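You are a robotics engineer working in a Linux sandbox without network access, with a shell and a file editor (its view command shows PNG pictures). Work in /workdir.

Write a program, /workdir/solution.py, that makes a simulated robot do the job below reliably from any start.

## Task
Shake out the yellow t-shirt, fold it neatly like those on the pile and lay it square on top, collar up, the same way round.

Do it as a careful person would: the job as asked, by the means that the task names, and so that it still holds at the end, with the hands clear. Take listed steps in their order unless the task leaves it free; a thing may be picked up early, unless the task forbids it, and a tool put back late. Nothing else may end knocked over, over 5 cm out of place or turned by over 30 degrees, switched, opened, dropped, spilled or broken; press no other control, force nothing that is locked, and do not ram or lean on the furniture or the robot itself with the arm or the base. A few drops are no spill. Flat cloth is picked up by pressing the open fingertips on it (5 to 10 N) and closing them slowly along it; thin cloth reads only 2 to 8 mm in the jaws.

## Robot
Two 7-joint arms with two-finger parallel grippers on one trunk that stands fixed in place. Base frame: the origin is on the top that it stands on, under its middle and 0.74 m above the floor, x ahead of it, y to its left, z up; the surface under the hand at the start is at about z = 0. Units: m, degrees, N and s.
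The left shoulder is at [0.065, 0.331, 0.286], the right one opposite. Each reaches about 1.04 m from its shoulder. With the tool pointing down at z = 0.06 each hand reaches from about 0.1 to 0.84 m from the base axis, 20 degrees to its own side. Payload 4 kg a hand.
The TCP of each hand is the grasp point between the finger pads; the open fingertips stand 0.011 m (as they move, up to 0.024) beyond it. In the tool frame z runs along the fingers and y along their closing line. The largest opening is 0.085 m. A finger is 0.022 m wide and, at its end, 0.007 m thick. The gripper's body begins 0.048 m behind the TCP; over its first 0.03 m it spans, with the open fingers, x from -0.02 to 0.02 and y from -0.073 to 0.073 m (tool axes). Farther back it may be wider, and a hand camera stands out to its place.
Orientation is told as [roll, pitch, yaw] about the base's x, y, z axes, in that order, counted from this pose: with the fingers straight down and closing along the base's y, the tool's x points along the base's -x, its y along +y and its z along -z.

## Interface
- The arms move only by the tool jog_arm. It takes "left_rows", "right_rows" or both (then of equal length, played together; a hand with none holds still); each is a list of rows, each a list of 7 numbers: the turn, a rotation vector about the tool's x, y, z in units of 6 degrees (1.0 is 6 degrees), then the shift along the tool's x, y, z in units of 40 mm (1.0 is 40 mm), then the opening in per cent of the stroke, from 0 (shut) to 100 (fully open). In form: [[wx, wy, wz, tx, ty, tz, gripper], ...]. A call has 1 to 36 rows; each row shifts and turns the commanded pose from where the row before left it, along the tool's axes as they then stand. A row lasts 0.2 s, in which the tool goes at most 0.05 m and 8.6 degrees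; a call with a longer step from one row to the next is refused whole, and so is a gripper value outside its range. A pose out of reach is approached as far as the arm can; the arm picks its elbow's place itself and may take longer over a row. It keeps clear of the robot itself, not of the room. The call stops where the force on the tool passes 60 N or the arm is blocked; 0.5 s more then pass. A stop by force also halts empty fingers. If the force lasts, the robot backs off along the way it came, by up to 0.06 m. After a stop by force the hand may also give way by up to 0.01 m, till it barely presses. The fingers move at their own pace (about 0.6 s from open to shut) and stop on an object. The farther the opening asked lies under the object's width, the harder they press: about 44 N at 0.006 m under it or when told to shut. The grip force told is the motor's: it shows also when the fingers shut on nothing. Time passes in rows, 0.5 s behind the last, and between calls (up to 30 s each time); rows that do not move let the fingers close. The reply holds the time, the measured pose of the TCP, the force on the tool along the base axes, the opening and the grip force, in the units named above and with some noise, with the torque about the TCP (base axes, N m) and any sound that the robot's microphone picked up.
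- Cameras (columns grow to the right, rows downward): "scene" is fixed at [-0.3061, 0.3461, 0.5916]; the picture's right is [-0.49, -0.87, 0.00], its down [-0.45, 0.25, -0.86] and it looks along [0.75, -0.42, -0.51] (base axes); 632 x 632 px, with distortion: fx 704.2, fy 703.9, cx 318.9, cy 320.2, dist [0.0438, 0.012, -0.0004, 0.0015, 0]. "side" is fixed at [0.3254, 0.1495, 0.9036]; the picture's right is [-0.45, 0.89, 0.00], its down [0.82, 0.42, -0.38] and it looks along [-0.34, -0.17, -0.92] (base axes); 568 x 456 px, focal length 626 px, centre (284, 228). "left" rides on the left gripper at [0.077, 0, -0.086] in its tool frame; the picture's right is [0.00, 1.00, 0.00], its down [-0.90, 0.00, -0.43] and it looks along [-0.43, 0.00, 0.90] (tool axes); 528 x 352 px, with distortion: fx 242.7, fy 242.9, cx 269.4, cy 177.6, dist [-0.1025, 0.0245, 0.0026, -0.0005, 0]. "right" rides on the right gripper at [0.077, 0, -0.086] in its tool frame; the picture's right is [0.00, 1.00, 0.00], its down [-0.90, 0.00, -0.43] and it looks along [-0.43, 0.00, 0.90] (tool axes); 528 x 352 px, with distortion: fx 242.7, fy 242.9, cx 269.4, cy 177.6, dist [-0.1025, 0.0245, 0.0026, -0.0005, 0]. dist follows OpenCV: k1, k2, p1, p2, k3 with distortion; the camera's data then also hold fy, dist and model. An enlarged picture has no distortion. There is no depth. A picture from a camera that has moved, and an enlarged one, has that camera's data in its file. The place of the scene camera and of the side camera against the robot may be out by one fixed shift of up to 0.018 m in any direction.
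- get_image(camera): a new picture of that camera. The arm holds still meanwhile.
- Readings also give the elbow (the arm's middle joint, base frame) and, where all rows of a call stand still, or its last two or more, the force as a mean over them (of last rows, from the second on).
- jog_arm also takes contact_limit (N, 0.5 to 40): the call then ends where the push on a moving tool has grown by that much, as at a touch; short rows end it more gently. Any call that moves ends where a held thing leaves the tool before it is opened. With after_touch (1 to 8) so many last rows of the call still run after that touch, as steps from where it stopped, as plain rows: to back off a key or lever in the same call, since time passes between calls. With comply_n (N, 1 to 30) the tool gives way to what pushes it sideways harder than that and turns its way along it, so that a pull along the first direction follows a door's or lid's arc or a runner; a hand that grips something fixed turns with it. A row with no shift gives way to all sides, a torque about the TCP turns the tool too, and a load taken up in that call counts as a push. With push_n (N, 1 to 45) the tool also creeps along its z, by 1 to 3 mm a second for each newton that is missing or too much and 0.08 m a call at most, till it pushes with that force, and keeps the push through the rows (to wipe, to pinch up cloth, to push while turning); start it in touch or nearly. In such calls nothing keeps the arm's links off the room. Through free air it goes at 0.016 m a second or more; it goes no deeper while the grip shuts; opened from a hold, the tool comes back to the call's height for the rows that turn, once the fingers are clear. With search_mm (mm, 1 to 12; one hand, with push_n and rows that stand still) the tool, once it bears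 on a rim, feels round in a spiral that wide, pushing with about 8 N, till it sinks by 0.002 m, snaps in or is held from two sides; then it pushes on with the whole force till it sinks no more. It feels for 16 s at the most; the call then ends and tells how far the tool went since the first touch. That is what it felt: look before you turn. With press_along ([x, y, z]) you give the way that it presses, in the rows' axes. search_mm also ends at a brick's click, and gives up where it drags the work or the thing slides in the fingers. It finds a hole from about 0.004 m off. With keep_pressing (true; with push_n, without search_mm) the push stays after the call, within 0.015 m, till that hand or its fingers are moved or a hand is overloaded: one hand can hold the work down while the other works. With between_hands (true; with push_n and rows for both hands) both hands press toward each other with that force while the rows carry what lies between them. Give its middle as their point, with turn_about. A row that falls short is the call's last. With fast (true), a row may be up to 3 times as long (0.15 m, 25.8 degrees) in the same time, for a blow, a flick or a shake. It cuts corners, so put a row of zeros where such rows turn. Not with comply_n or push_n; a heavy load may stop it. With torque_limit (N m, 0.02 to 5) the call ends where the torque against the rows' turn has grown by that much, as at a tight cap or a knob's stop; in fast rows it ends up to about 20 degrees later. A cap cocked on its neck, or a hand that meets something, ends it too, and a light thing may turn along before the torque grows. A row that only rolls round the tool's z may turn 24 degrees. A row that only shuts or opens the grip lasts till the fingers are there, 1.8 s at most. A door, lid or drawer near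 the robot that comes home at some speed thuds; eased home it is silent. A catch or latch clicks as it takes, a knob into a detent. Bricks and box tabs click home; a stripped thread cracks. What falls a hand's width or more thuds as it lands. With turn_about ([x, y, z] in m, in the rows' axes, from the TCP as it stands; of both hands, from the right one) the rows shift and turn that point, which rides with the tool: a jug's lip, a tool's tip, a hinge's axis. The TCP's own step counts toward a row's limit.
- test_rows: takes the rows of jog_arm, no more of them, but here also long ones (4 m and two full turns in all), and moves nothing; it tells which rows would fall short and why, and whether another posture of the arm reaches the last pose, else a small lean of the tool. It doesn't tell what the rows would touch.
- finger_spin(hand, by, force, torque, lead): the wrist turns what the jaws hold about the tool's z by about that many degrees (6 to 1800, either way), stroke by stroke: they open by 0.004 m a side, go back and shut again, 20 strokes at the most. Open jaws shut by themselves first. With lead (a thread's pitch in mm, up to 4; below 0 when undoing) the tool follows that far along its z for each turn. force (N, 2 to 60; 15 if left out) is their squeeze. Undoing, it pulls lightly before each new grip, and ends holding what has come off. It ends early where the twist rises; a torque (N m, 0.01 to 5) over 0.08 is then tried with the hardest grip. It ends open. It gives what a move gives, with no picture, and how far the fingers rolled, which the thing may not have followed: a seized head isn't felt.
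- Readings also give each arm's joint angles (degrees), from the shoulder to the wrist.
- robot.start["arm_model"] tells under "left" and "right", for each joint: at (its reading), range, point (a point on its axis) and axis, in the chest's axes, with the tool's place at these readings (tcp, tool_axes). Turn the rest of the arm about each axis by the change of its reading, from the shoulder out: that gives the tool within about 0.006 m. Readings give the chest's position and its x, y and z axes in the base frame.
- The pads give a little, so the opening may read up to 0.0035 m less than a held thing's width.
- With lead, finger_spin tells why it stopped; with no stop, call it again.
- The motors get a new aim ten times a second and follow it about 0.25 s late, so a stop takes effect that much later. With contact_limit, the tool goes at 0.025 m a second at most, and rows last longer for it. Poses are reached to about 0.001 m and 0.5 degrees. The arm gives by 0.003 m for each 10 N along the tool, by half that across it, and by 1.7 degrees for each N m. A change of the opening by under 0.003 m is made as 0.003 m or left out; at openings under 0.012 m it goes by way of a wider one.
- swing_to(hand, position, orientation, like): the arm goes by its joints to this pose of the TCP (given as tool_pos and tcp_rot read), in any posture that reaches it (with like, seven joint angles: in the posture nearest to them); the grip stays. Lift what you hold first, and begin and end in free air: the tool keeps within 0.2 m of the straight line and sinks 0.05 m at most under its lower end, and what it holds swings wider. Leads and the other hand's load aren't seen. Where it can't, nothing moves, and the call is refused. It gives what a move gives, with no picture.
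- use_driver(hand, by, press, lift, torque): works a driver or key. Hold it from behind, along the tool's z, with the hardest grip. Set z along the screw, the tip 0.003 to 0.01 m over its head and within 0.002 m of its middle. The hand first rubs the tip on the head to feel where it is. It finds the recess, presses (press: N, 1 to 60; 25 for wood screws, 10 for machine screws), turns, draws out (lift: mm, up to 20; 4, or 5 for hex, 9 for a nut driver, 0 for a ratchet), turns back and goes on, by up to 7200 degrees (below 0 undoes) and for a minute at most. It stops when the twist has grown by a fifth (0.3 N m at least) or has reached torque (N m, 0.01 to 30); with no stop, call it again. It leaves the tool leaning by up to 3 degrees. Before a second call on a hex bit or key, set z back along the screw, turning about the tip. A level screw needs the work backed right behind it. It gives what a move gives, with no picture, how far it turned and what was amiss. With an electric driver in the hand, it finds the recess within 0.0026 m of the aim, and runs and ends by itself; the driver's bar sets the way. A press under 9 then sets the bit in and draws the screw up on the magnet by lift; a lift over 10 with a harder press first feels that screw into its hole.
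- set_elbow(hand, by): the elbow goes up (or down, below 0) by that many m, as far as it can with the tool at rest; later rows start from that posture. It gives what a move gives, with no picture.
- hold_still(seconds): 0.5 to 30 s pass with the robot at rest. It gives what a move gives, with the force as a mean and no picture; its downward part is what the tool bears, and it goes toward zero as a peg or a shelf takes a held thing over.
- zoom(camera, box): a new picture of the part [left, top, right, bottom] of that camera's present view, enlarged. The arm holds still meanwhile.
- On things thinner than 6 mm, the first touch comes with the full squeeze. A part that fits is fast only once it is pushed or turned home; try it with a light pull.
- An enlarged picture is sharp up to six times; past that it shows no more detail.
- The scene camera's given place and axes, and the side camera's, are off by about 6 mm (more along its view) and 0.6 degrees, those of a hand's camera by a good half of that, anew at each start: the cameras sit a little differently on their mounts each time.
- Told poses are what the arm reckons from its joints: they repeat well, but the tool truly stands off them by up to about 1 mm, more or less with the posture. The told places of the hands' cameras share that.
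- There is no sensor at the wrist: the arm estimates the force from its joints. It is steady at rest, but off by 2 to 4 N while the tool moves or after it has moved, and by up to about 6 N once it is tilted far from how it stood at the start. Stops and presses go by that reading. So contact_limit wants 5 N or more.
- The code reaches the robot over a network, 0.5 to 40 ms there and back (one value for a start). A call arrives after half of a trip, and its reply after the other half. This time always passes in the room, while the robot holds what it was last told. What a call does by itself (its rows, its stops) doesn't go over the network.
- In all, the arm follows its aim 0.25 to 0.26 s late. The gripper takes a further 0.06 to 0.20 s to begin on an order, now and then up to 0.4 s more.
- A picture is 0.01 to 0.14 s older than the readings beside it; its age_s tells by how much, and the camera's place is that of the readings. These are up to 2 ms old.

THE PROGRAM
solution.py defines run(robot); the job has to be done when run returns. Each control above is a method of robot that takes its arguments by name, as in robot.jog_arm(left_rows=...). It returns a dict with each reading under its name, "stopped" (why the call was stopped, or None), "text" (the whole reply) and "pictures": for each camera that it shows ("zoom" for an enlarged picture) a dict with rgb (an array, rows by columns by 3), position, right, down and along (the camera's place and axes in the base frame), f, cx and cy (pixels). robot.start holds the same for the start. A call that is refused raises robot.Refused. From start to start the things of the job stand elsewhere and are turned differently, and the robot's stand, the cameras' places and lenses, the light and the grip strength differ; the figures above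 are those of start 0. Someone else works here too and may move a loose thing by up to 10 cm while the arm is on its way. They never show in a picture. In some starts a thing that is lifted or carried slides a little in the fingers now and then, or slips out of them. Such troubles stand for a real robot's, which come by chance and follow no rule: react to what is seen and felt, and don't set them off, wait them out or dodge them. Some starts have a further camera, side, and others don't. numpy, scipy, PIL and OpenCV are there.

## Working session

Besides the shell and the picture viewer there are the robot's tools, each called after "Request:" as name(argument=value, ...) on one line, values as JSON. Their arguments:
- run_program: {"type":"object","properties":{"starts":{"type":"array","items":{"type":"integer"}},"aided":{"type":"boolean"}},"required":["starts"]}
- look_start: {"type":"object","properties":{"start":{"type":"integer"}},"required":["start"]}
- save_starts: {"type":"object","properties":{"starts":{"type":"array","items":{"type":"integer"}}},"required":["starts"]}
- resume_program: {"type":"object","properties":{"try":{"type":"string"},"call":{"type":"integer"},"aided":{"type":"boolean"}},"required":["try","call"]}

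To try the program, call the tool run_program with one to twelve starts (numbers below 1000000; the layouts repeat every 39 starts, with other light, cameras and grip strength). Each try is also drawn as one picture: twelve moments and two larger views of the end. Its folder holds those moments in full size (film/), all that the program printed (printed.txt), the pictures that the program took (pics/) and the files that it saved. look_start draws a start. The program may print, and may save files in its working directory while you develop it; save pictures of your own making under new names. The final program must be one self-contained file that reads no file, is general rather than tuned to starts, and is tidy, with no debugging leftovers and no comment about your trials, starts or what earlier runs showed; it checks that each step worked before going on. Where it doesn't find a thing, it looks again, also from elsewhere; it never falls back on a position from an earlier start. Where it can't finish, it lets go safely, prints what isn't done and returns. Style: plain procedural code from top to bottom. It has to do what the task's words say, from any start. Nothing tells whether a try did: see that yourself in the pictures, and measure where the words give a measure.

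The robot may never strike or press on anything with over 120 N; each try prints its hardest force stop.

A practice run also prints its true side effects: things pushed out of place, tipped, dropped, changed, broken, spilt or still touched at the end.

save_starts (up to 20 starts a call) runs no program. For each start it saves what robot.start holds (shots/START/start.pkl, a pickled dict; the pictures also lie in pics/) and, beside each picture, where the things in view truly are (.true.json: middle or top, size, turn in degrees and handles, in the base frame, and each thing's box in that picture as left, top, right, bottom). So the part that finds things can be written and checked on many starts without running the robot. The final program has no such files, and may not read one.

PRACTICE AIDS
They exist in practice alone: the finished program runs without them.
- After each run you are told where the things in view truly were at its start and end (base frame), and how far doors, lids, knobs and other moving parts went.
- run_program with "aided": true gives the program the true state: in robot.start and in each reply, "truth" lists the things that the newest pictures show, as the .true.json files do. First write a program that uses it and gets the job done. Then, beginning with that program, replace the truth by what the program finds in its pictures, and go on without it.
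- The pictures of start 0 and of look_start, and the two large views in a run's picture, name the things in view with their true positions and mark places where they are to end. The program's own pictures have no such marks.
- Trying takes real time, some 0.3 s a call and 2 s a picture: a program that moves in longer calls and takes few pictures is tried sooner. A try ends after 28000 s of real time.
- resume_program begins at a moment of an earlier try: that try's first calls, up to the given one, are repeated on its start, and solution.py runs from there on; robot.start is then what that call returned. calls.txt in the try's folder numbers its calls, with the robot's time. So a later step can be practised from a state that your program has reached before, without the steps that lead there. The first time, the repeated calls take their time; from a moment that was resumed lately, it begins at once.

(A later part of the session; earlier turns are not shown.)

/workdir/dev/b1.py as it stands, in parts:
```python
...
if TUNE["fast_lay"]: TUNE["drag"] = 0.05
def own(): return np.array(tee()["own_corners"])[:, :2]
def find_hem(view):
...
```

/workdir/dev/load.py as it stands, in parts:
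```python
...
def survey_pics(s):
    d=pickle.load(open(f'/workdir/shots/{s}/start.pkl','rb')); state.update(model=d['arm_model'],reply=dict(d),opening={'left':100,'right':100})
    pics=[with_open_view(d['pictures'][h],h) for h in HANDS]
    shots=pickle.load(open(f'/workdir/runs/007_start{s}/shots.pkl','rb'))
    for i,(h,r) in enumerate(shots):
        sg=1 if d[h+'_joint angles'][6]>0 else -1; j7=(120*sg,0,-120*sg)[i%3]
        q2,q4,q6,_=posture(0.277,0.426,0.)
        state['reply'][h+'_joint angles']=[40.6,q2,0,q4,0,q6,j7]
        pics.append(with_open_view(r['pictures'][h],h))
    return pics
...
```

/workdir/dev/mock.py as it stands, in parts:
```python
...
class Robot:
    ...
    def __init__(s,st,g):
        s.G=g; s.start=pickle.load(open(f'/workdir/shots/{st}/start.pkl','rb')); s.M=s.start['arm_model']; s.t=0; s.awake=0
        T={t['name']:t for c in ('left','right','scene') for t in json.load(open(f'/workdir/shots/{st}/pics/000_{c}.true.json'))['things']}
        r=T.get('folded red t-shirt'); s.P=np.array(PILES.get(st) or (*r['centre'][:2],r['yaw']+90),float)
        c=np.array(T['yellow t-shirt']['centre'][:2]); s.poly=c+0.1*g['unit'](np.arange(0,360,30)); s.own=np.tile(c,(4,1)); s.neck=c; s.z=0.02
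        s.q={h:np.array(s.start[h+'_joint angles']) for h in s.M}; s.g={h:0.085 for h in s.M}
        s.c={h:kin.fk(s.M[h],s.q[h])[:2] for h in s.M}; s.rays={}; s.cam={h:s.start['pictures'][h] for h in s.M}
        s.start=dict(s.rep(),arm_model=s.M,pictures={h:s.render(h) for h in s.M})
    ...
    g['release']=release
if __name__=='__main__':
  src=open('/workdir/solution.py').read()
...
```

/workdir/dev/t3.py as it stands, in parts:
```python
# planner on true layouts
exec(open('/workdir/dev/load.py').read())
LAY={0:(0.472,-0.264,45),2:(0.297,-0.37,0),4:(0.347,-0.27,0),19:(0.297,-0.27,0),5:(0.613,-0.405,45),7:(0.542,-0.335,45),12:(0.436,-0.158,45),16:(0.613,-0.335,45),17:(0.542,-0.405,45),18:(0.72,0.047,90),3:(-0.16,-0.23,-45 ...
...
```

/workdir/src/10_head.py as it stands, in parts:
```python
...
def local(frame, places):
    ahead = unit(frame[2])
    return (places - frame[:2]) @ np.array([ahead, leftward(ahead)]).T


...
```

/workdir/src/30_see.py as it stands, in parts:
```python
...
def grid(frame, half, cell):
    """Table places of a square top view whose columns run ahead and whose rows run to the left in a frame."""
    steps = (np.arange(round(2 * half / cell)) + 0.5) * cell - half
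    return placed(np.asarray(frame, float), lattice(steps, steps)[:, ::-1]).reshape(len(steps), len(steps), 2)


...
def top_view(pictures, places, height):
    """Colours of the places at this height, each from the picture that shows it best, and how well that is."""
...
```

```bash
cd /workdir && cat dev/load.py dev/sheet.py && cat > dev/views.py <<'EOF'
# contact sheet of top views: python3 dev/views.py out run_dir [run_dir...]
import sys, glob, pickle
exec(open("dev/load.py").read())
def load_view(f):
    d = pickle.load(open(f, "rb"))
    for p in d["pictures"]: p["open"] = np.float32(p["open"])
    return d
def tile(d, half=0.36, px=300, label=""):
    places = grid([*d["middle"], -90], half, 2 * half / px)[::-1]   # x up, y left
    places = np.ascontiguousarray(places)
    img, _ = top_view(d["pictures"], places, d["height"])
    t = d["truth"].get("yellow t-shirt")
    def pix(p):
        q = local(np.r_[d["middle"], -90], np.array(p[:2]))
        return int((q[0] + half) / (2 * half) * px), int((half - q[1]) / (2 * half) * px)
    img = np.ascontiguousarray(img)
    if t:
        for c, col in zip(t["own_corners"], [(255, 0, 0), (0, 0, 255), (0, 255, 255), (255, 0, 255)]):
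            cv2.circle(img, pix(c), 4, col, 1)
        cv2.circle(img, pix(t["neck"]), 4, (255, 255, 255), 1)
    cv2.putText(img, label, (2, 12), 0, 0.42, (255, 255, 255), 1)
    return img
if __name__ == "__main__":
    rows = []
    cols = int(sys.argv[2]); px = int(sys.argv[3])
    tiles = []
    for r in sys.argv[4:]:
        fs = sorted(glob.glob(r + "/view*.pkl")) if not r.endswith(".pkl") else [r]
        for f in fs:
            d = load_view(f)
            tiles.append(tile(d, px=px, label="%s v%s %s #%d" % (f.split("start")[-1].split("/")[0], f[-6:-4], d["tag"], d["call"])))
        if not r.endswith(".pkl"):
            while len(tiles) % cols: tiles.append(np.zeros_like(tiles[0]))
    while len(tiles) % cols: tiles.append(np.zeros_like(tiles[0]))
    sheet = np.vstack([np.hstack(tiles[i:i + cols]) for i in range(0, len(tiles), cols)])
    cv2.imwrite(sys.argv[1], sheet[..., ::-1])
EOF
python3 dev/views.py v/a.png 6 300 runs/011_start2 runs/011_start22; cut -c1-260 runs/011_start2/log.txt
```

```text
import glob,pickle,time,json,sys
sys.path.insert(0,'/workdir/dev'); import kin
for _f in sorted(glob.glob('/workdir/src/*.py')): exec(compile(open(_f).read(),_f,'exec'))
np.set_printoptions(precision=3,suppress=True,linewidth=200)
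def survey_pics(s):
    d=pickle.load(open(f'/workdir/shots/{s}/start.pkl','rb')); state.update(model=d['arm_model'],reply=dict(d),opening={'left':100,'right':100})
    pics=[with_open_view(d['pictures'][h],h) for h in HANDS]
    shots=pickle.load(open(f'/workdir/runs/007_start{s}/shots.pkl','rb'))
    for i,(h,r) in enumerate(shots):
        sg=1 if d[h+'_joint angles'][6]>0 else -1; j7=(120*sg,0,-120*sg)[i%3]
        q2,q4,q6,_=posture(0.277,0.426,0.)
        state['reply'][h+'_joint angles']=[40.6,q2,0,q4,0,q6,j7]
        pics.append(with_open_view(r['pictures'][h],h))
    return pics
def upright(im): return np.ascontiguousarray(im.transpose(1,0,2)[::-1,::-1])
import sys,glob,cv2,numpy as np,os
# usage: sheet.py out cols height files...
out=sys.argv[1]; cols=int(sys.argv[2]); hgt=int(sys.argv[3]); ims=[]
for f in sys.argv[4:]:
    im=cv2.imread(f); k=hgt/im.shape[0]; im=cv2.resize(im,None,fx=k,fy=k,interpolation=cv2.INTER_AREA if k<1 else cv2.INTER_LINEAR)
    parts=f.split('/'); tag=(parts[1] if parts[0]=='runs' else '')+' '+os.path.basename(f)[:-4]
    cv2.putText(im,tag,(3,14),0,0.45,(255,255,255),1); ims.append(im[:hgt])
rows=[np.hstack(ims[i:i+cols]) for i in range(0,len(ims),cols)]
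W=max(r.shape[1] for r in rows)
cv2.imwrite(out,np.vstack([np.pad(r,((0,0),(0,W-r.shape[1]),(0,0))) for r in rows]))
    4    3 #1 swung l[ 0.272  0.152  0.43  20.   ] F[1.1, 1.6, 0.0] w85.1/0 e0.00
   10    9 #3 swung l[  0.272   0.152   0.43  139.8  ] F[0.1, -0.1, 0.9] w85.1/0 e0.00
   17   21 #5 swung l[  0.272   0.152   0.43  259.8  ] F[-0.2, -1.0, 0.3] w85.1/0 e0.00
   19   26 #7 swung r[  0.272  -0.152   0.43  -19.9  ] F[1.6, -0.2, -1.1] w85.1/0 e0.01
   26   34 #9 swung r[   0.272   -0.152    0.43  -140.   ] F[0.6, -0.9, -0.2] w85.1/0 e0.00
   33   42 #11 swung r[   0.272   -0.152    0.43  -259.7  ] F[0.2, -1.0, -0.3] w85.1/0 e0.00
   40   57 #16 marks [0.057 0.019 0.017 0.021]
   40   57 #16 pile {'frame': array([ 0.293, -0.368,  1.469]), 'size': array([0.226, 0.215]), 'height': np.float64(0.05800000000000002)} {'name': 'folded red t-shirt', 'centre': [0.297, -0.37, 0.052], 'size': [0.215, 0.244, 0.021], 'yaw': -90.0, 'tilt': 0, 'fo
   45   66 #18 VIEW 1 None 1 area 0.029 ([[0.317, 0.113], [0.373, 0.052], [0.361, -0.004], [0.352, 0.176]], [0.482, 0.034, 0.009], 0.18, 0.088)
   51  113 #20 heap l[  0.38    0.105   0.039 150.2  ] F[-0.1, 1.0, 0.4] w4.0/8 e0.04
   63  252 #24 release l[  0.247  -0.032   0.029 150.1  ] F[-0.6, 0.9, 0.1] w3.3/6 e0.06
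   65  268 #25 DONE lay_in_line  cost 0.000
   68  272 #28 VIEW 2 lay_in_line 1 area 0.052 ([[0.306, 0.078], [0.299, 0.042], [0.429, 0.129], [0.343, 0.198]], [0.488, 0.2, 0.014], 0.3, 0.054)
   78  305 #31 pinched r[  0.356   0.281   0.003 -98.901] F[2.0, -1.4, 5.0] w4.8/40 e0.02
   90  415 #35 release r[   0.346    0.284    0.032 -159.7  ] F[0.4, -0.3, -0.1] w4.8/40 e0.03
   93  429 #36 DONE lay_in_line  cost 0.000
   96  434 #39 VIEW 3 lay_in_line 1 area 0.067 ([[0.475, 0.019], [0.407, -0.148], [0.508, -0.059], [0.344, 0.234]], [0.403, 0.157, 0.002], 0.41, 0.053)
   96  434 #39 hem? 0.18031361568112375 [np.float64(0.8692551505546752), np.float64(0.29880478087649404)] [ 0.026 -0.002]
  112  525 #42 pinched l[  0.334   0.287   0.004 269.199] F[-4.0, 0.9, 15.7] w8.4/5 e0.02 r[  0.381  -0.136   0.003 -70.6  ] F[0.3, -0.9, 10.4] w4.8/9 e0.00
  115  585 #44 STOPPED jog_arm stopped in row 3 (left hand): the force on the tool changed by as much as was asked; the commanded pose now lies on the row's line, as far along as the tool got [([0.3481, 0.4524, 0.4689], [1.1, -3.8, 1.1]), ([0.3525, -0.0835, 0.
  119  585 #44 stretched 0.524 l[  0.348   0.452   0.445 262.9  ] F[1.1, -3.8, 1.1] w4.8/34 e0.01 r[  0.352  -0.083   0.446 -77.   ] F[1.4, 2.9, -0.8] w4.4/7 e0.00
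  126  653 #48 release l[  0.524   0.447   0.012 262.601] F[0.6, -2.5, 0.9] w4.8/34 e0.01 r[  0.524  -0.077   0.012 -76.8  ] F[0.2, 2.1, 0.5] w4.4/7 e0.00
  129  673 #49 DONE shake_and_lay 0.5238343516198372 cost 0.044
  140  683 #58 VIEW 4 shake_and_lay 3 area 0.079 ([[0.3, 0.131], [0.548, -0.062], [0.345, 0.133], [0.501, 0.407]], [0.441, 0.389, 0.002], 0.47, 0.028)
  140  683 #58 hem? 0.3142499005568658 [np.float64(0.3898170246618934), np.float64(0.26232114467408585)] [-0.002  0.003]
  147  705 #61 pinched l[  0.333   0.142   0.003 142.   ] F[-1.3, -1.1, 10.2] w3.3/32 e0.06 r[  0.554  -0.028   0.003 -38.098] F[-0.4, -1.8, 5.0] w3.3/38 e0.03
  151  744 #63 STOPPED jog_arm stopped in row 2 (left hand): the force on the tool changed by as much as was asked; the commanded pose now lies on the row's line, as far along as the tool got [([0.2052, 0.1877, 0.5292], [4.1, -1.1, 1.4]), ([0.4734, 0.0261, 0.5
  153  744 #63 stretched 0.298 l[  0.209   0.184   0.506 149.828] F[4.1, -1.1, 1.4] w2.9/31 e0.11 r[  0.478   0.031   0.507 -29.72 ] F[-2.7, 1.1, -1.3] w3.3/38 e0.02
  163  828 #67 release l[  0.318   0.361   0.014 150.   ] F[1.1, -0.4, -1.1] w2.9/31 e0.04 r[  0.572   0.211   0.011 -29.66 ] F[-0.8, 1.2, -0.8] w3.3/38 e0.02
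  166  844 #68 DONE shake_and_lay 0.2982656882706828 cost 0.112
  177  859 #80 VIEW 5 shake_and_lay 4 area 0.086 ([[0.317, 0.385], [0.601, 0.226], [0.329, 0.342], [0.107, 0.113]], [0.143, 0.139, 0.022], 0.52, 0.039)
  177  859 #80 flat? 0.32547964606100943 0.357180976537105
  177  859 #80 hem? 0.32547964606100943 [np.float64(0.4192521877486078), np.float64(0.24343675417661098)] [ 0.007 -0.004]
  185  885 #83 pinched l[  0.32    0.35    0.003 150.9  ] F[0.9, 2.9, 11.9] w5.3/8 e0.04 r[  0.571   0.21    0.004 -29.176] F[1.0, 0.5, 4.0] w2.9/31 e0.03
  188  931 #85 STOPPED jog_arm stopped in row 2 (left hand): the force on the tool changed by as much as was asked; the commanded pose now lies on the row's line, as far along as the tool got [([0.1987, 0.1923, 0.5303], [1.5, -1.4, -1.9]), ([0.4786, 0.0227, 0.
  190  931 #85 stretched 0.312 l[  0.202   0.189   0.507 149.828] F[1.5, -1.4, -1.9] w2.9/40 e0.19 r[  0.484   0.027   0.507 -29.937] F[-2.6, 1.5, -0.4] w2.9/32 e0.03
  200  999 #89 release l[  0.309   0.361   0.011 149.905] F[0.5, 0.0, -0.6] w2.9/41 e0.06 r[  0.578   0.205   0.009 -29.956] F[-0.3, 1.0, -0.1] w2.9/31 e0.03
  203 1012 #90 DONE shake_and_lay 0.3123829033105259 cost 0.113
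  220 1035 #101 swung l[ 0.086  0.134  0.46  97.596] F[0.9, 0.7, -0.5] w84.7/0 e0.00
  220 1036 #103 VIEW 6 shake_and_lay 4 area 0.159 ([[0.314, 0.394], [0.592, 0.219], [0.397, -0.109], [0.121, 0.043]], [0.208, -0.091, 0.009], 0.9, 0.035)
  220 1036 #103 flat? 0.3284950532352047 0.46693816507113656
  228 1061 #106 pinched l[ 0.56   0.216  0.003 58.499] F[1.3, -2.2, 4.5] w3.3/39 e0.05 r[   0.408   -0.107    0.004 -121.6  ] F[3.1, -0.9, 8.0] w4.0/36 e0.02
  230 1079 #107 release l[ 0.506  0.247  0.011 58.6  ] F[1.4, 0.4, 0.4] w3.3/39 e0.04 r[   0.285   -0.035    0.012 -121.601] F[2.6, -1.1, 2.7] w4.0/37 e0.02
  232 1096 #108 DONE fold_over  cost 0.026
  238 1105 #114 VIEW 7 fold_over 2 area 0.120 ([[0.317, 0.395], [0.496, 0.269], [0.279, -0.043], [0.123, 0.044]], [0.207, -0.092, 0.005], 0.71, 0.036)
  245 1130 #118 pinched l[  0.323   0.361   0.002 238.4  ] F[-1.7, 0.6, 11.0] w2.9/39 e0.03 r[   0.109    0.057    0.004 -121.398] F[-1.3, 2.0, 8.9] w4.0/34 e0.03
  247 1146 #119 release l[  0.378   0.327   0.011 238.4  ] F[0.3, 0.7, 1.9] w2.9/40 e0.06 r[   0.2     -0.004    0.011 -121.5  ] F[-0.5, 0.5, 1.4] w4.0/35 e0.03
  249 1164 #120 DONE fold_over  cost 0.250
  253 1171 #123 VIEW 8 fold_over 1 area 0.092 ([[0.412, 0.334], [0.495, 0.269], [0.28, -0.046], [0.202, -0.007]], [0.21, -0.094, 0.003], 0.54, 0.039)
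  262 1204 #128 pinched l[  0.351   0.33    0.004 149.006] F[1.0, 3.7, 9.2] w7.7/5 e0.03 r[   0.497    0.246    0.006 -211.056] F[1.2, 1.4, 9.0] w8.4/4 e0.03
  266 1240 #129 release l[  0.146  -0.002   0.02  148.788] F[-0.1, 0.8, 0.2] w4.0/40 e0.03 r[   0.293   -0.093    0.02  -211.25 ] F[1.4, 0.9, 2.0] w4.4/32 e0.04
  268 1257 #130 DONE fold_over  cost 0.096
  275 1268 #136 VIEW 9 fold_over 2 area 0.044 ([[0.16, -0.068], [0.258, -0.119], [0.283, -0.045], [0.201, -0.004]], [0.216, -0.095, 0.002], 0.28, 0.049)
  278 1272 #139 marks [0.052 0.018 0.014 0.023]
  278 1272 #139 pile {'frame': array([ 0.298, -0.37 ,  0.   ]), 'size': array([0.226, 0.204]), 'height': np.float64(0.05800000000000002)} {'name': 'folded red t-shirt', 'centre': [0.297, -0.37, 0.052], 'size': [0.215, 0.244, 0.021], 'yaw': -90.0, 'tilt': 0, 'f
  287 1309 #143 pinched r[   0.227   -0.053    0.004 -206.001] F[-3.1, -3.0, 22.2] w5.3/9 e0.02
  292 1345 #145 carried r[   0.152   -0.37     0.291 -270.   ] F[1.1, 0.2, -1.7] w4.8/8 e0.17
  295 1373 #148 carried r[   0.368   -0.371    0.091 -270.3  ] F[-2.0, 0.3, -0.3] w4.8/8 e0.06
  295 1375 #150 release r[   0.368   -0.371    0.091 -270.3  ] F[-2.0, 0.3, -0.3] w4.8/8 e0.06
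  297 1386 #151 DONE stack  cost 0.441
  300 1389 #154 VIEW 10 stack 1 area 0.038 ([[0.355, -0.309], [0.377, -0.405], [0.308, -0.42], [0.278, -0.333]], [0.358, -0.376, 0.071], 0.25, 0.132)
  300 1390 #155 END
```

View /workdir/v/a.png

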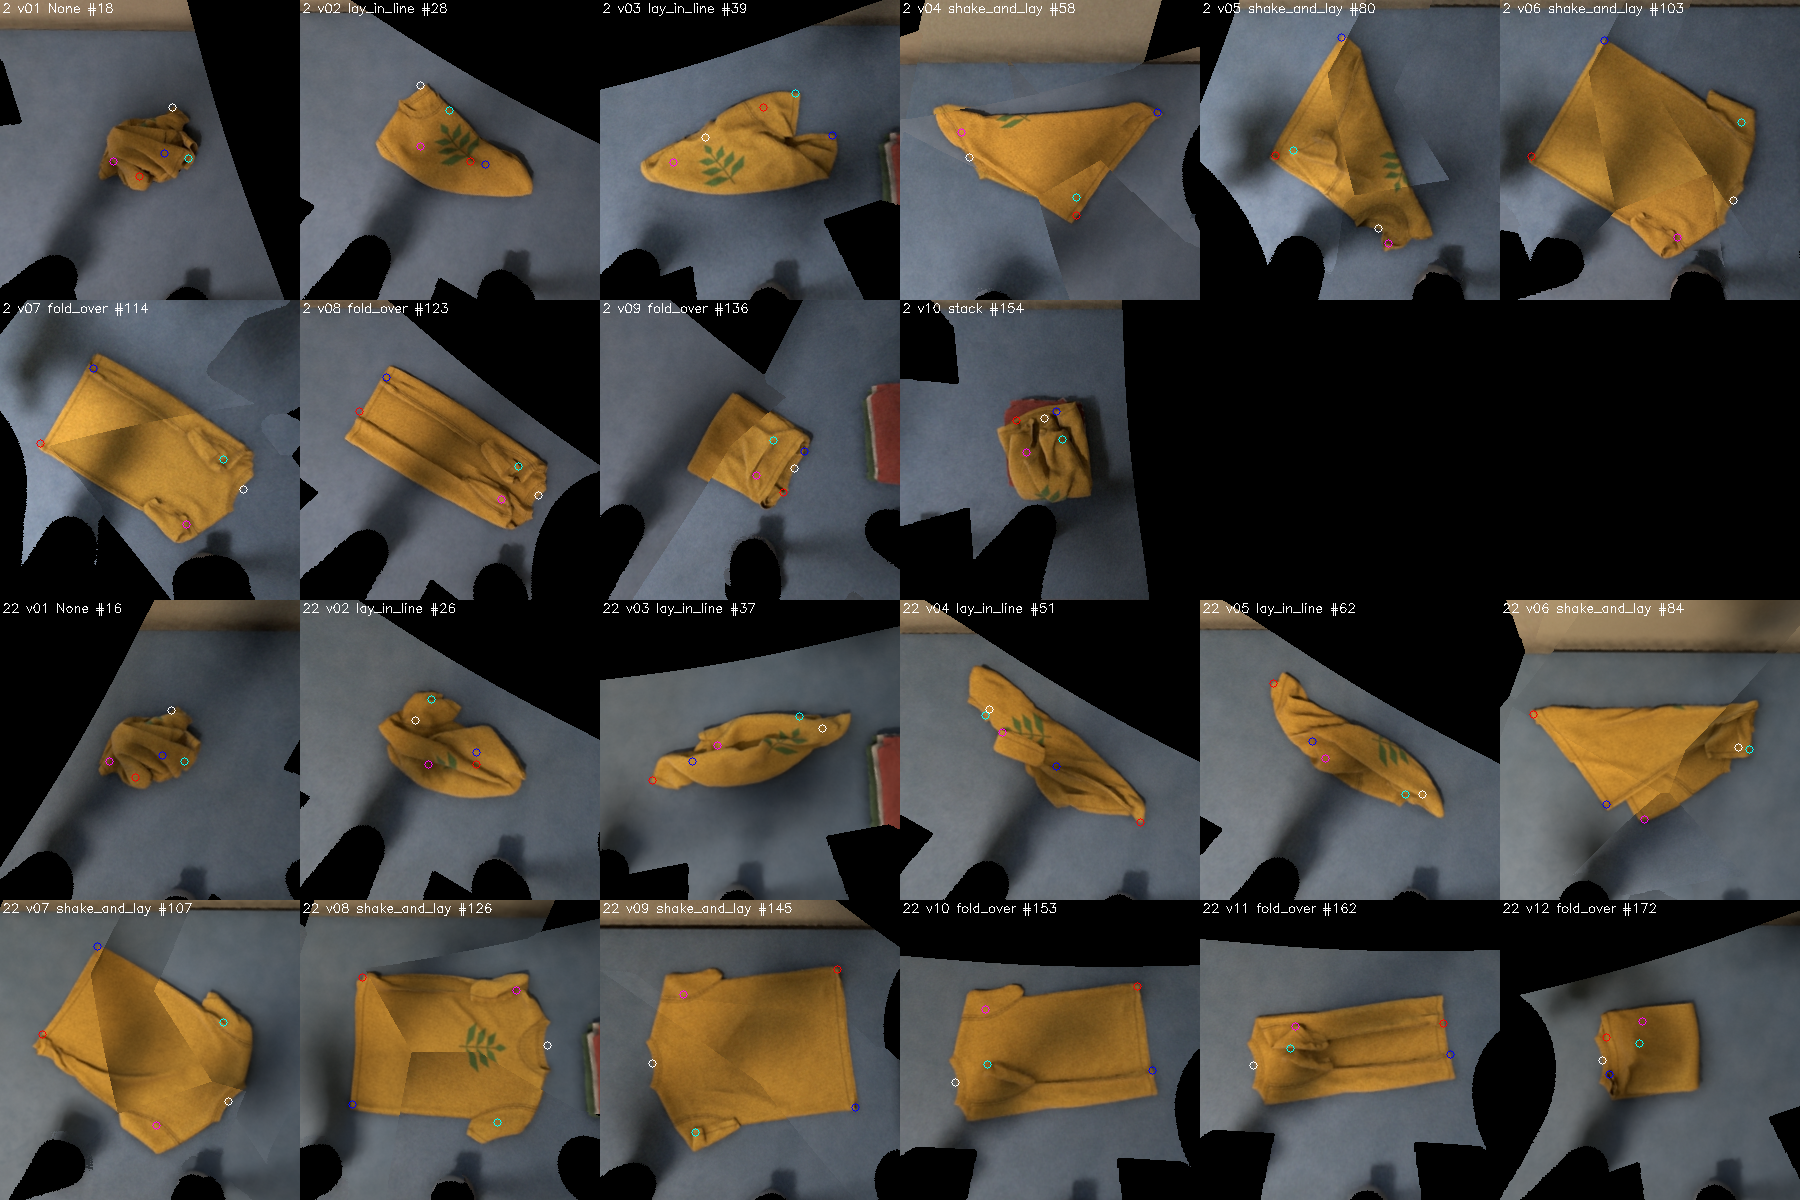

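```bash
cd /workdir && python3 dev/views.py v/a.png 7 270 runs/011_start8 runs/011_start11 runs/011_start16; python3 dev/views.py v/b.png 7 270 runs/011_start24 runs/011_start17 runs/011_start5 runs/011_start7;  python3 dev/views.py v/c.png 6 270 runs/011_start4 runs/011_start10 runs/011_start13; ls runs/011_start2 runs/011_start2/film
```

```text
runs/011_start2:
calls.txt
film
film.png
log.txt
pics
pile016.pkl
pile139.pkl
printed.txt
solution.py
view01.pkl
view02.pkl
view03.pkl
view04.pkl
view05.pkl
view06.pkl
view07.pkl
view08.pkl
view09.pkl
view10.pkl

runs/011_start2/film:
00_0s.png
01_26s.png
02_51s.png
03_75s.png
04_93s.png
05_126s.png
06_153s.png
07_196s.png
08_235s.png
09_253s.png
10_292s.png
11_300s.png
```

View /workdir/v/a.png

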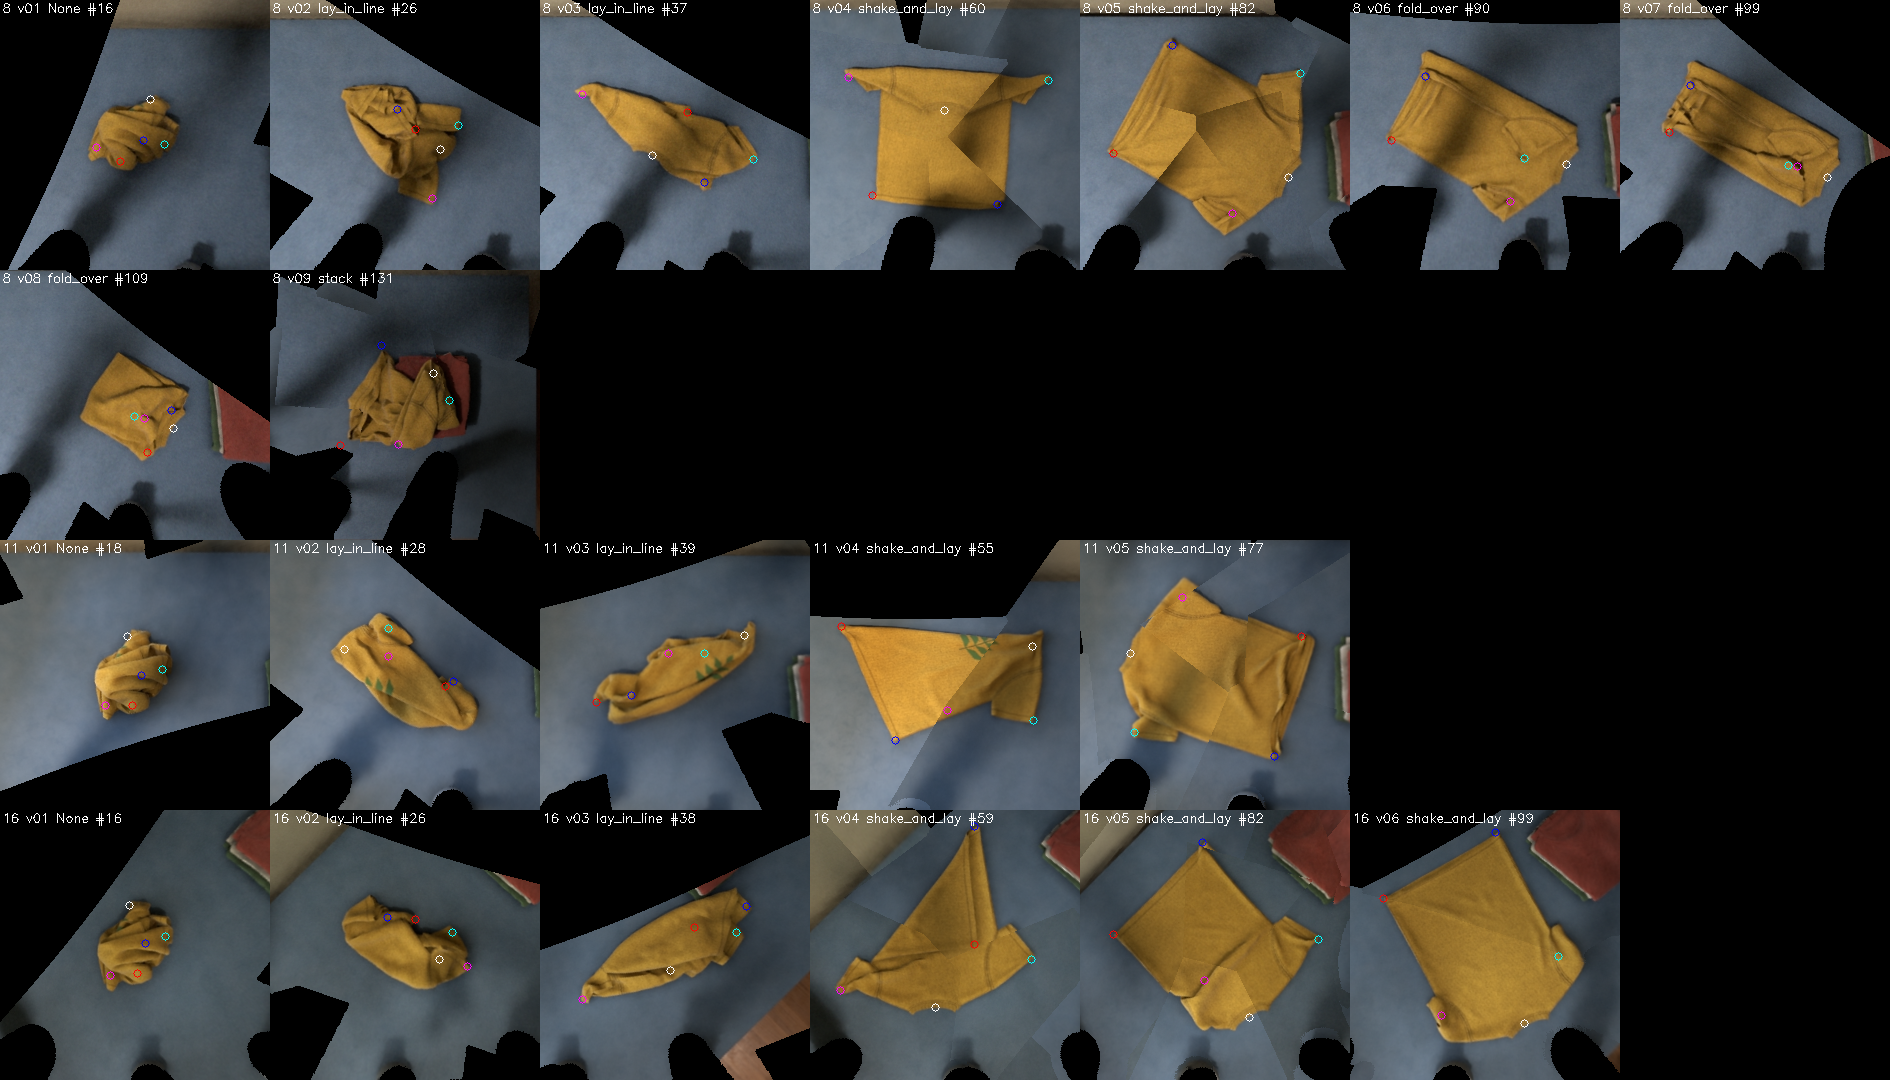

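View /workdir/v/b.png

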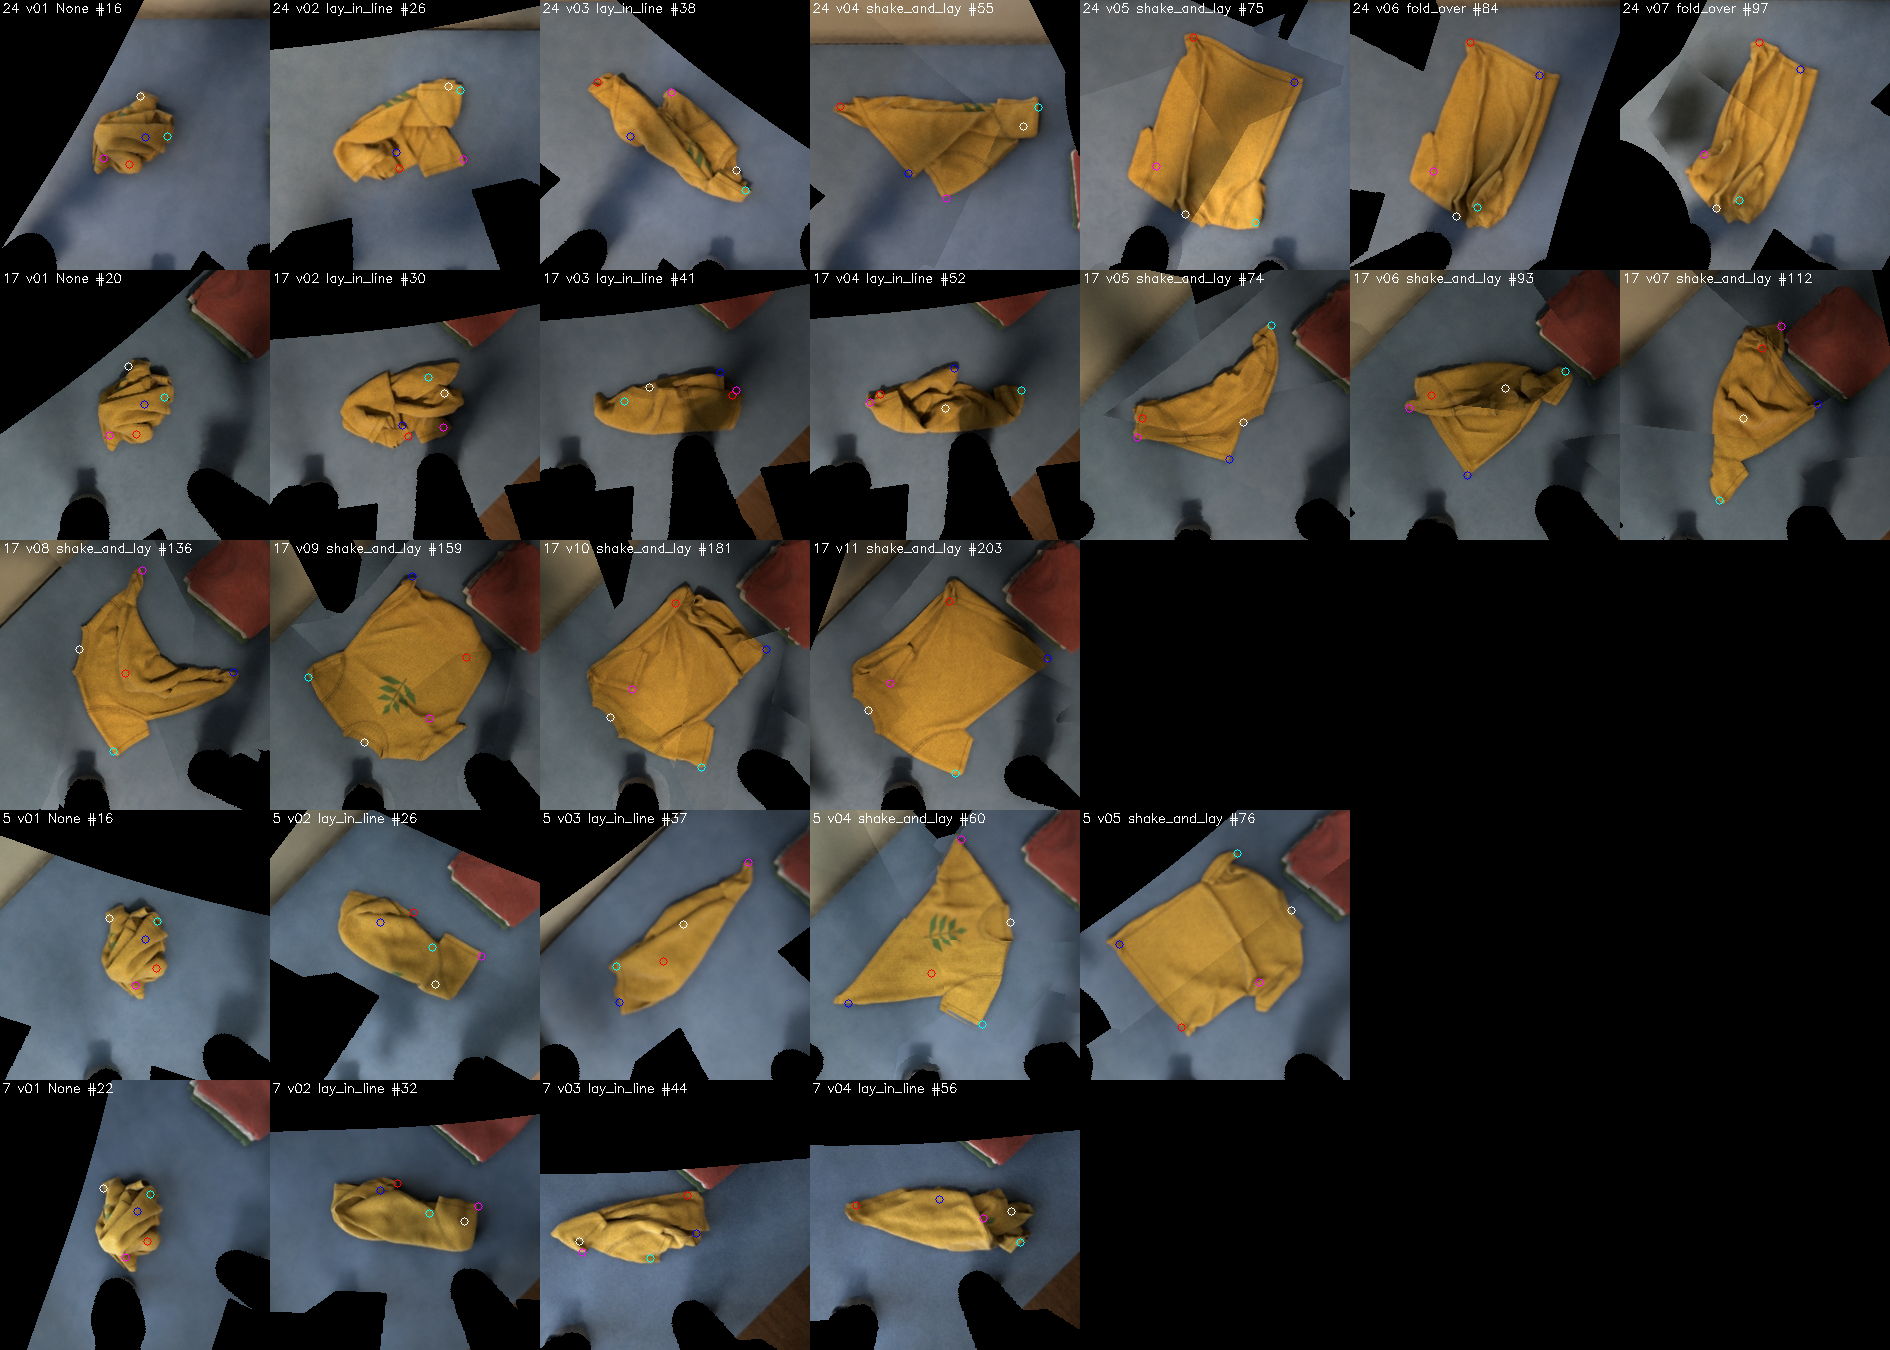

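View /workdir/v/c.png

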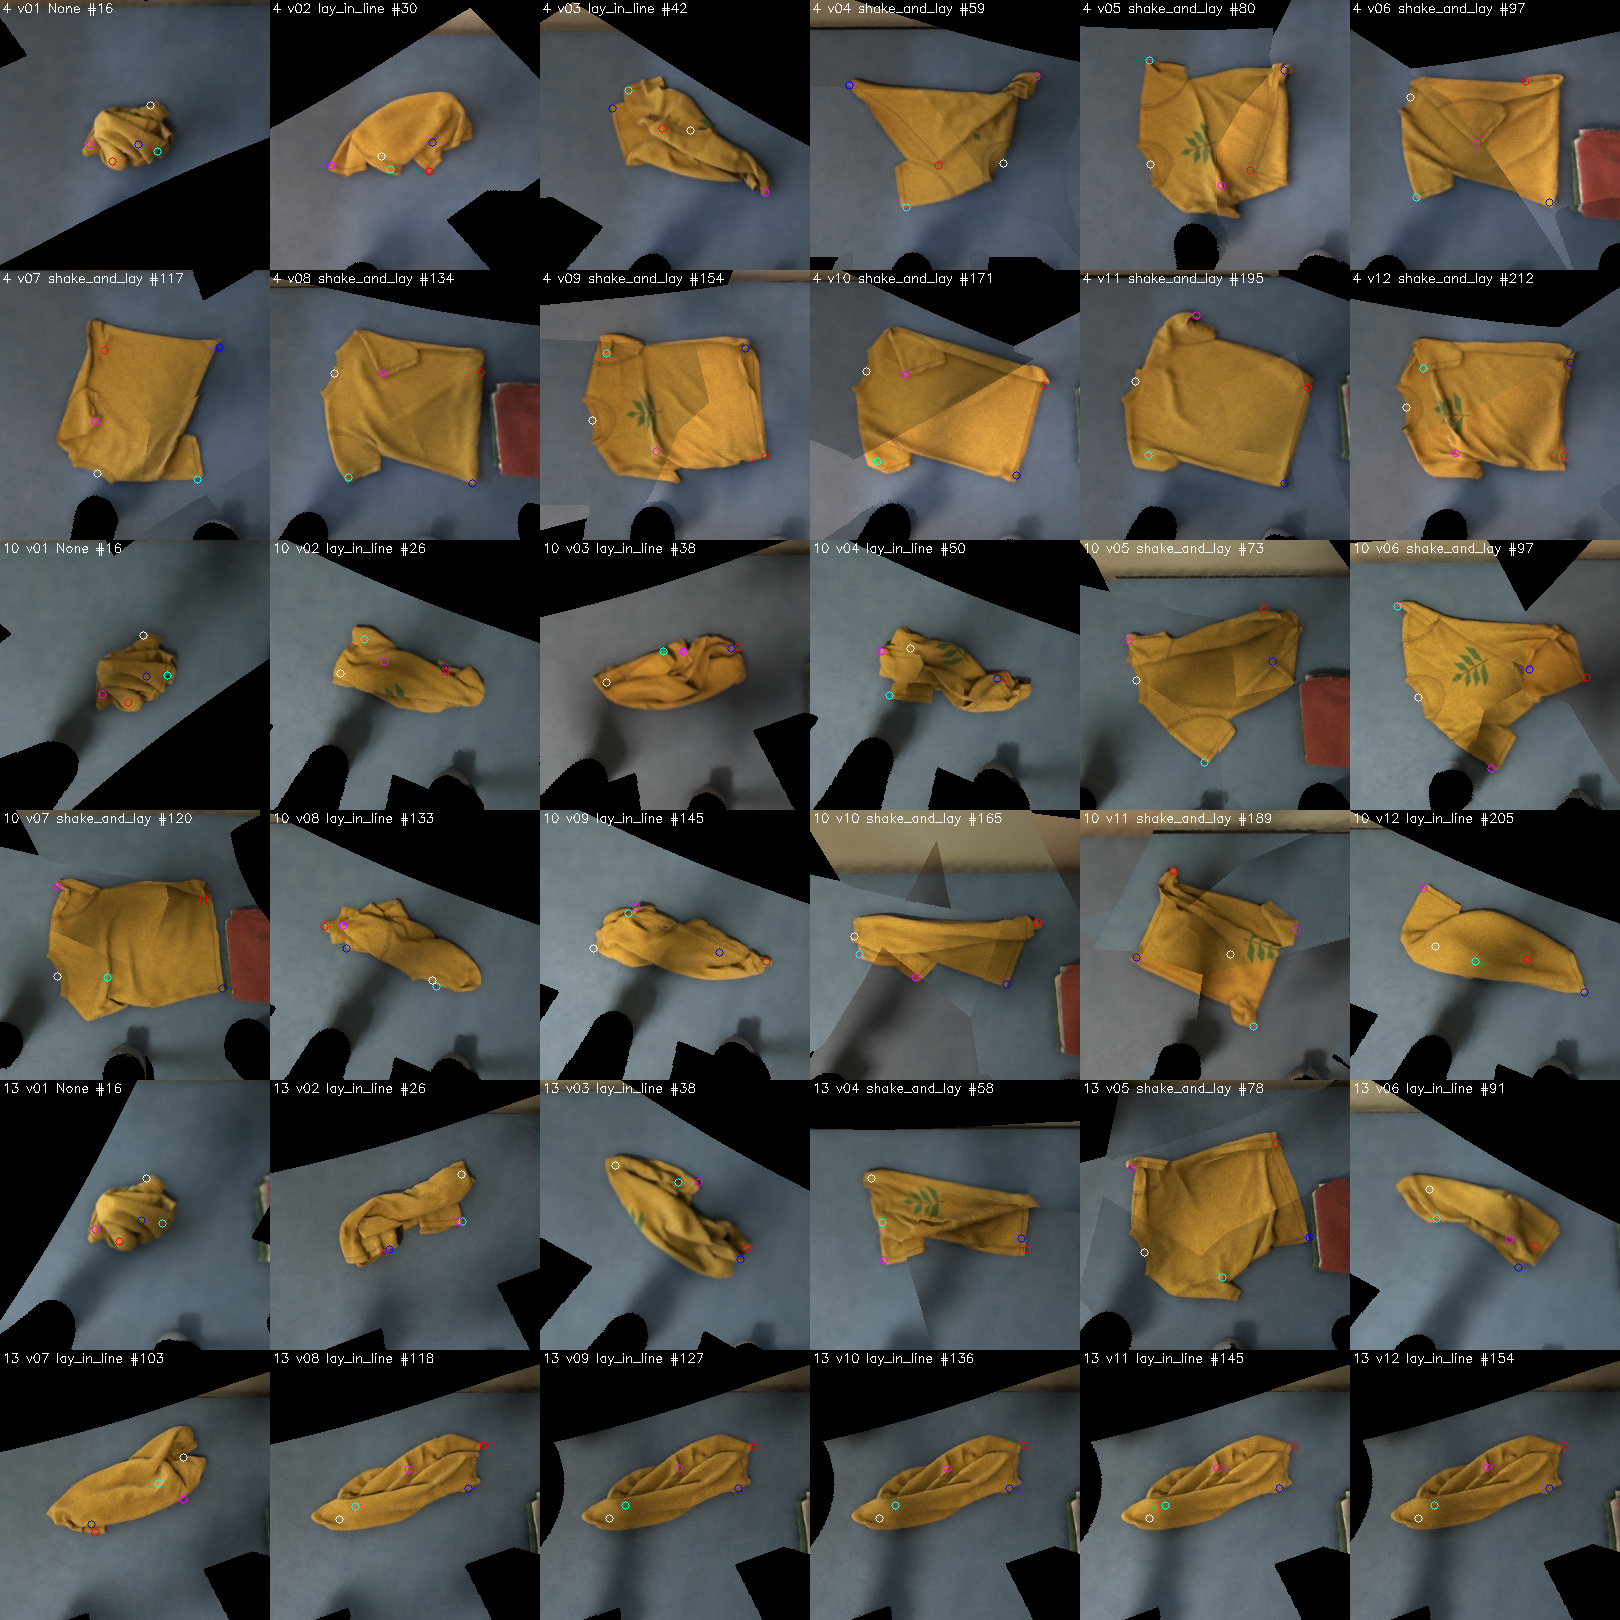

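```bash
cd /workdir && ls runs/011_start2/pics | grep png | tail -16; ls runs/011_start22/pics | grep png | tail -16; tail -22 runs/011_start22/log.txt | cut -c1-240; python3 dev/sheet.py v/a.png 4 420 $(ls runs/011_start2/pics/*.png | tail -12)  $(ls runs/011_start22/pics/*.png | tail -8)
```

```text
152_scene.png
154_left.png
161_left.png
162_zoom.png
164_right.png
165_zoom.png
166_scene.png
168_right.png
170_right.png
176_right.png
177_scene.png
179_right.png
180_scene.png
183_right.png
184_zoom.png
185_scene.png
188_scene.png
190_left.png
195_left.png
196_zoom.png
197_scene.png
199_left.png
205_right.png
206_zoom.png
207_scene.png
209_right.png
210_zoom.png
212_right.png
217_right.png
218_scene.png
220_right.png
221_scene.png
  363 1645 #169 DONE fold_over  cost 0.094
  366 1648 #172 VIEW 12 fold_over 1 area 0.047 ([[0.401, 0.267], [0.311, 0.259], [0.387, 0.188], [0.44, 0.181]], [0.346, 0.276, 0.002], 0.28, 0.043)
  369 1653 #176 marks [0.051 0.02  0.017 0.017]
  369 1653 #176 pile {'frame': array([ 0.294, -0.419,  0.   ]), 'size': array([0.238, 0.214]), 'height': np.float64(0.04300000000000001)} {'name': 'folded red t-shirt', 'centre': [0.297, -0.42, 0.052], 'size': [0.215, 0.244, 0.021], 'yaw': 
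  378 1680 #180 pinched r[   0.382    0.082    0.006 -173.526] F[-0.3, -6.3, 16.7] w6.1/13 e0.03
  385 1713 #182 carried r[  0.443  -0.419   0.294 -90.5  ] F[0.0, -0.6, 0.7] w5.2/31 e0.07
  388 1738 #185 carried r[  0.216  -0.422   0.076 -89.879] F[4.1, -1.7, 7.9] w5.2/31 e0.07
  388 1741 #187 release r[  0.216  -0.422   0.076 -89.879] F[4.1, -1.7, 7.9] w5.2/31 e0.07
  390 1757 #188 DONE stack  cost 0.211
  390 1757 #188 CRASH Traceback (most recent call last):
  File "solution.py", line 1182, in run
    try: (globals().get("dev_run") or _run)(Spy(robot))
         ~~~~~~~~~~~~~~~~~~~~~~~~~~~~~~~~~~^^^^^^^^^^^^
  File "solution.py", line 1108, in run
    look_at_shirt(ROOM[length(ROOM - state["pile"]["frame"][:2]) < 0.17], state["pile"]["height"] + 0.02)
    ~~~~~~~~~~~~~^^^^^^^^^^^^^^^^^^^^^^^^^^^^^^^^^^^^^^^^^^^^^^^^^^^^^^^^^^^^^^^^^^^^^^^^^^^^^^^^^^^^^^^^
  File "solution.py", line 1229, in look_at_shirt
    if DEV["n"] > 11: raise SystemError("too long")
                      ^^^^^^^^^^^^^^^^^^^^^^^^^^^^^
SystemError: too long

  390 1757 #188 END
```

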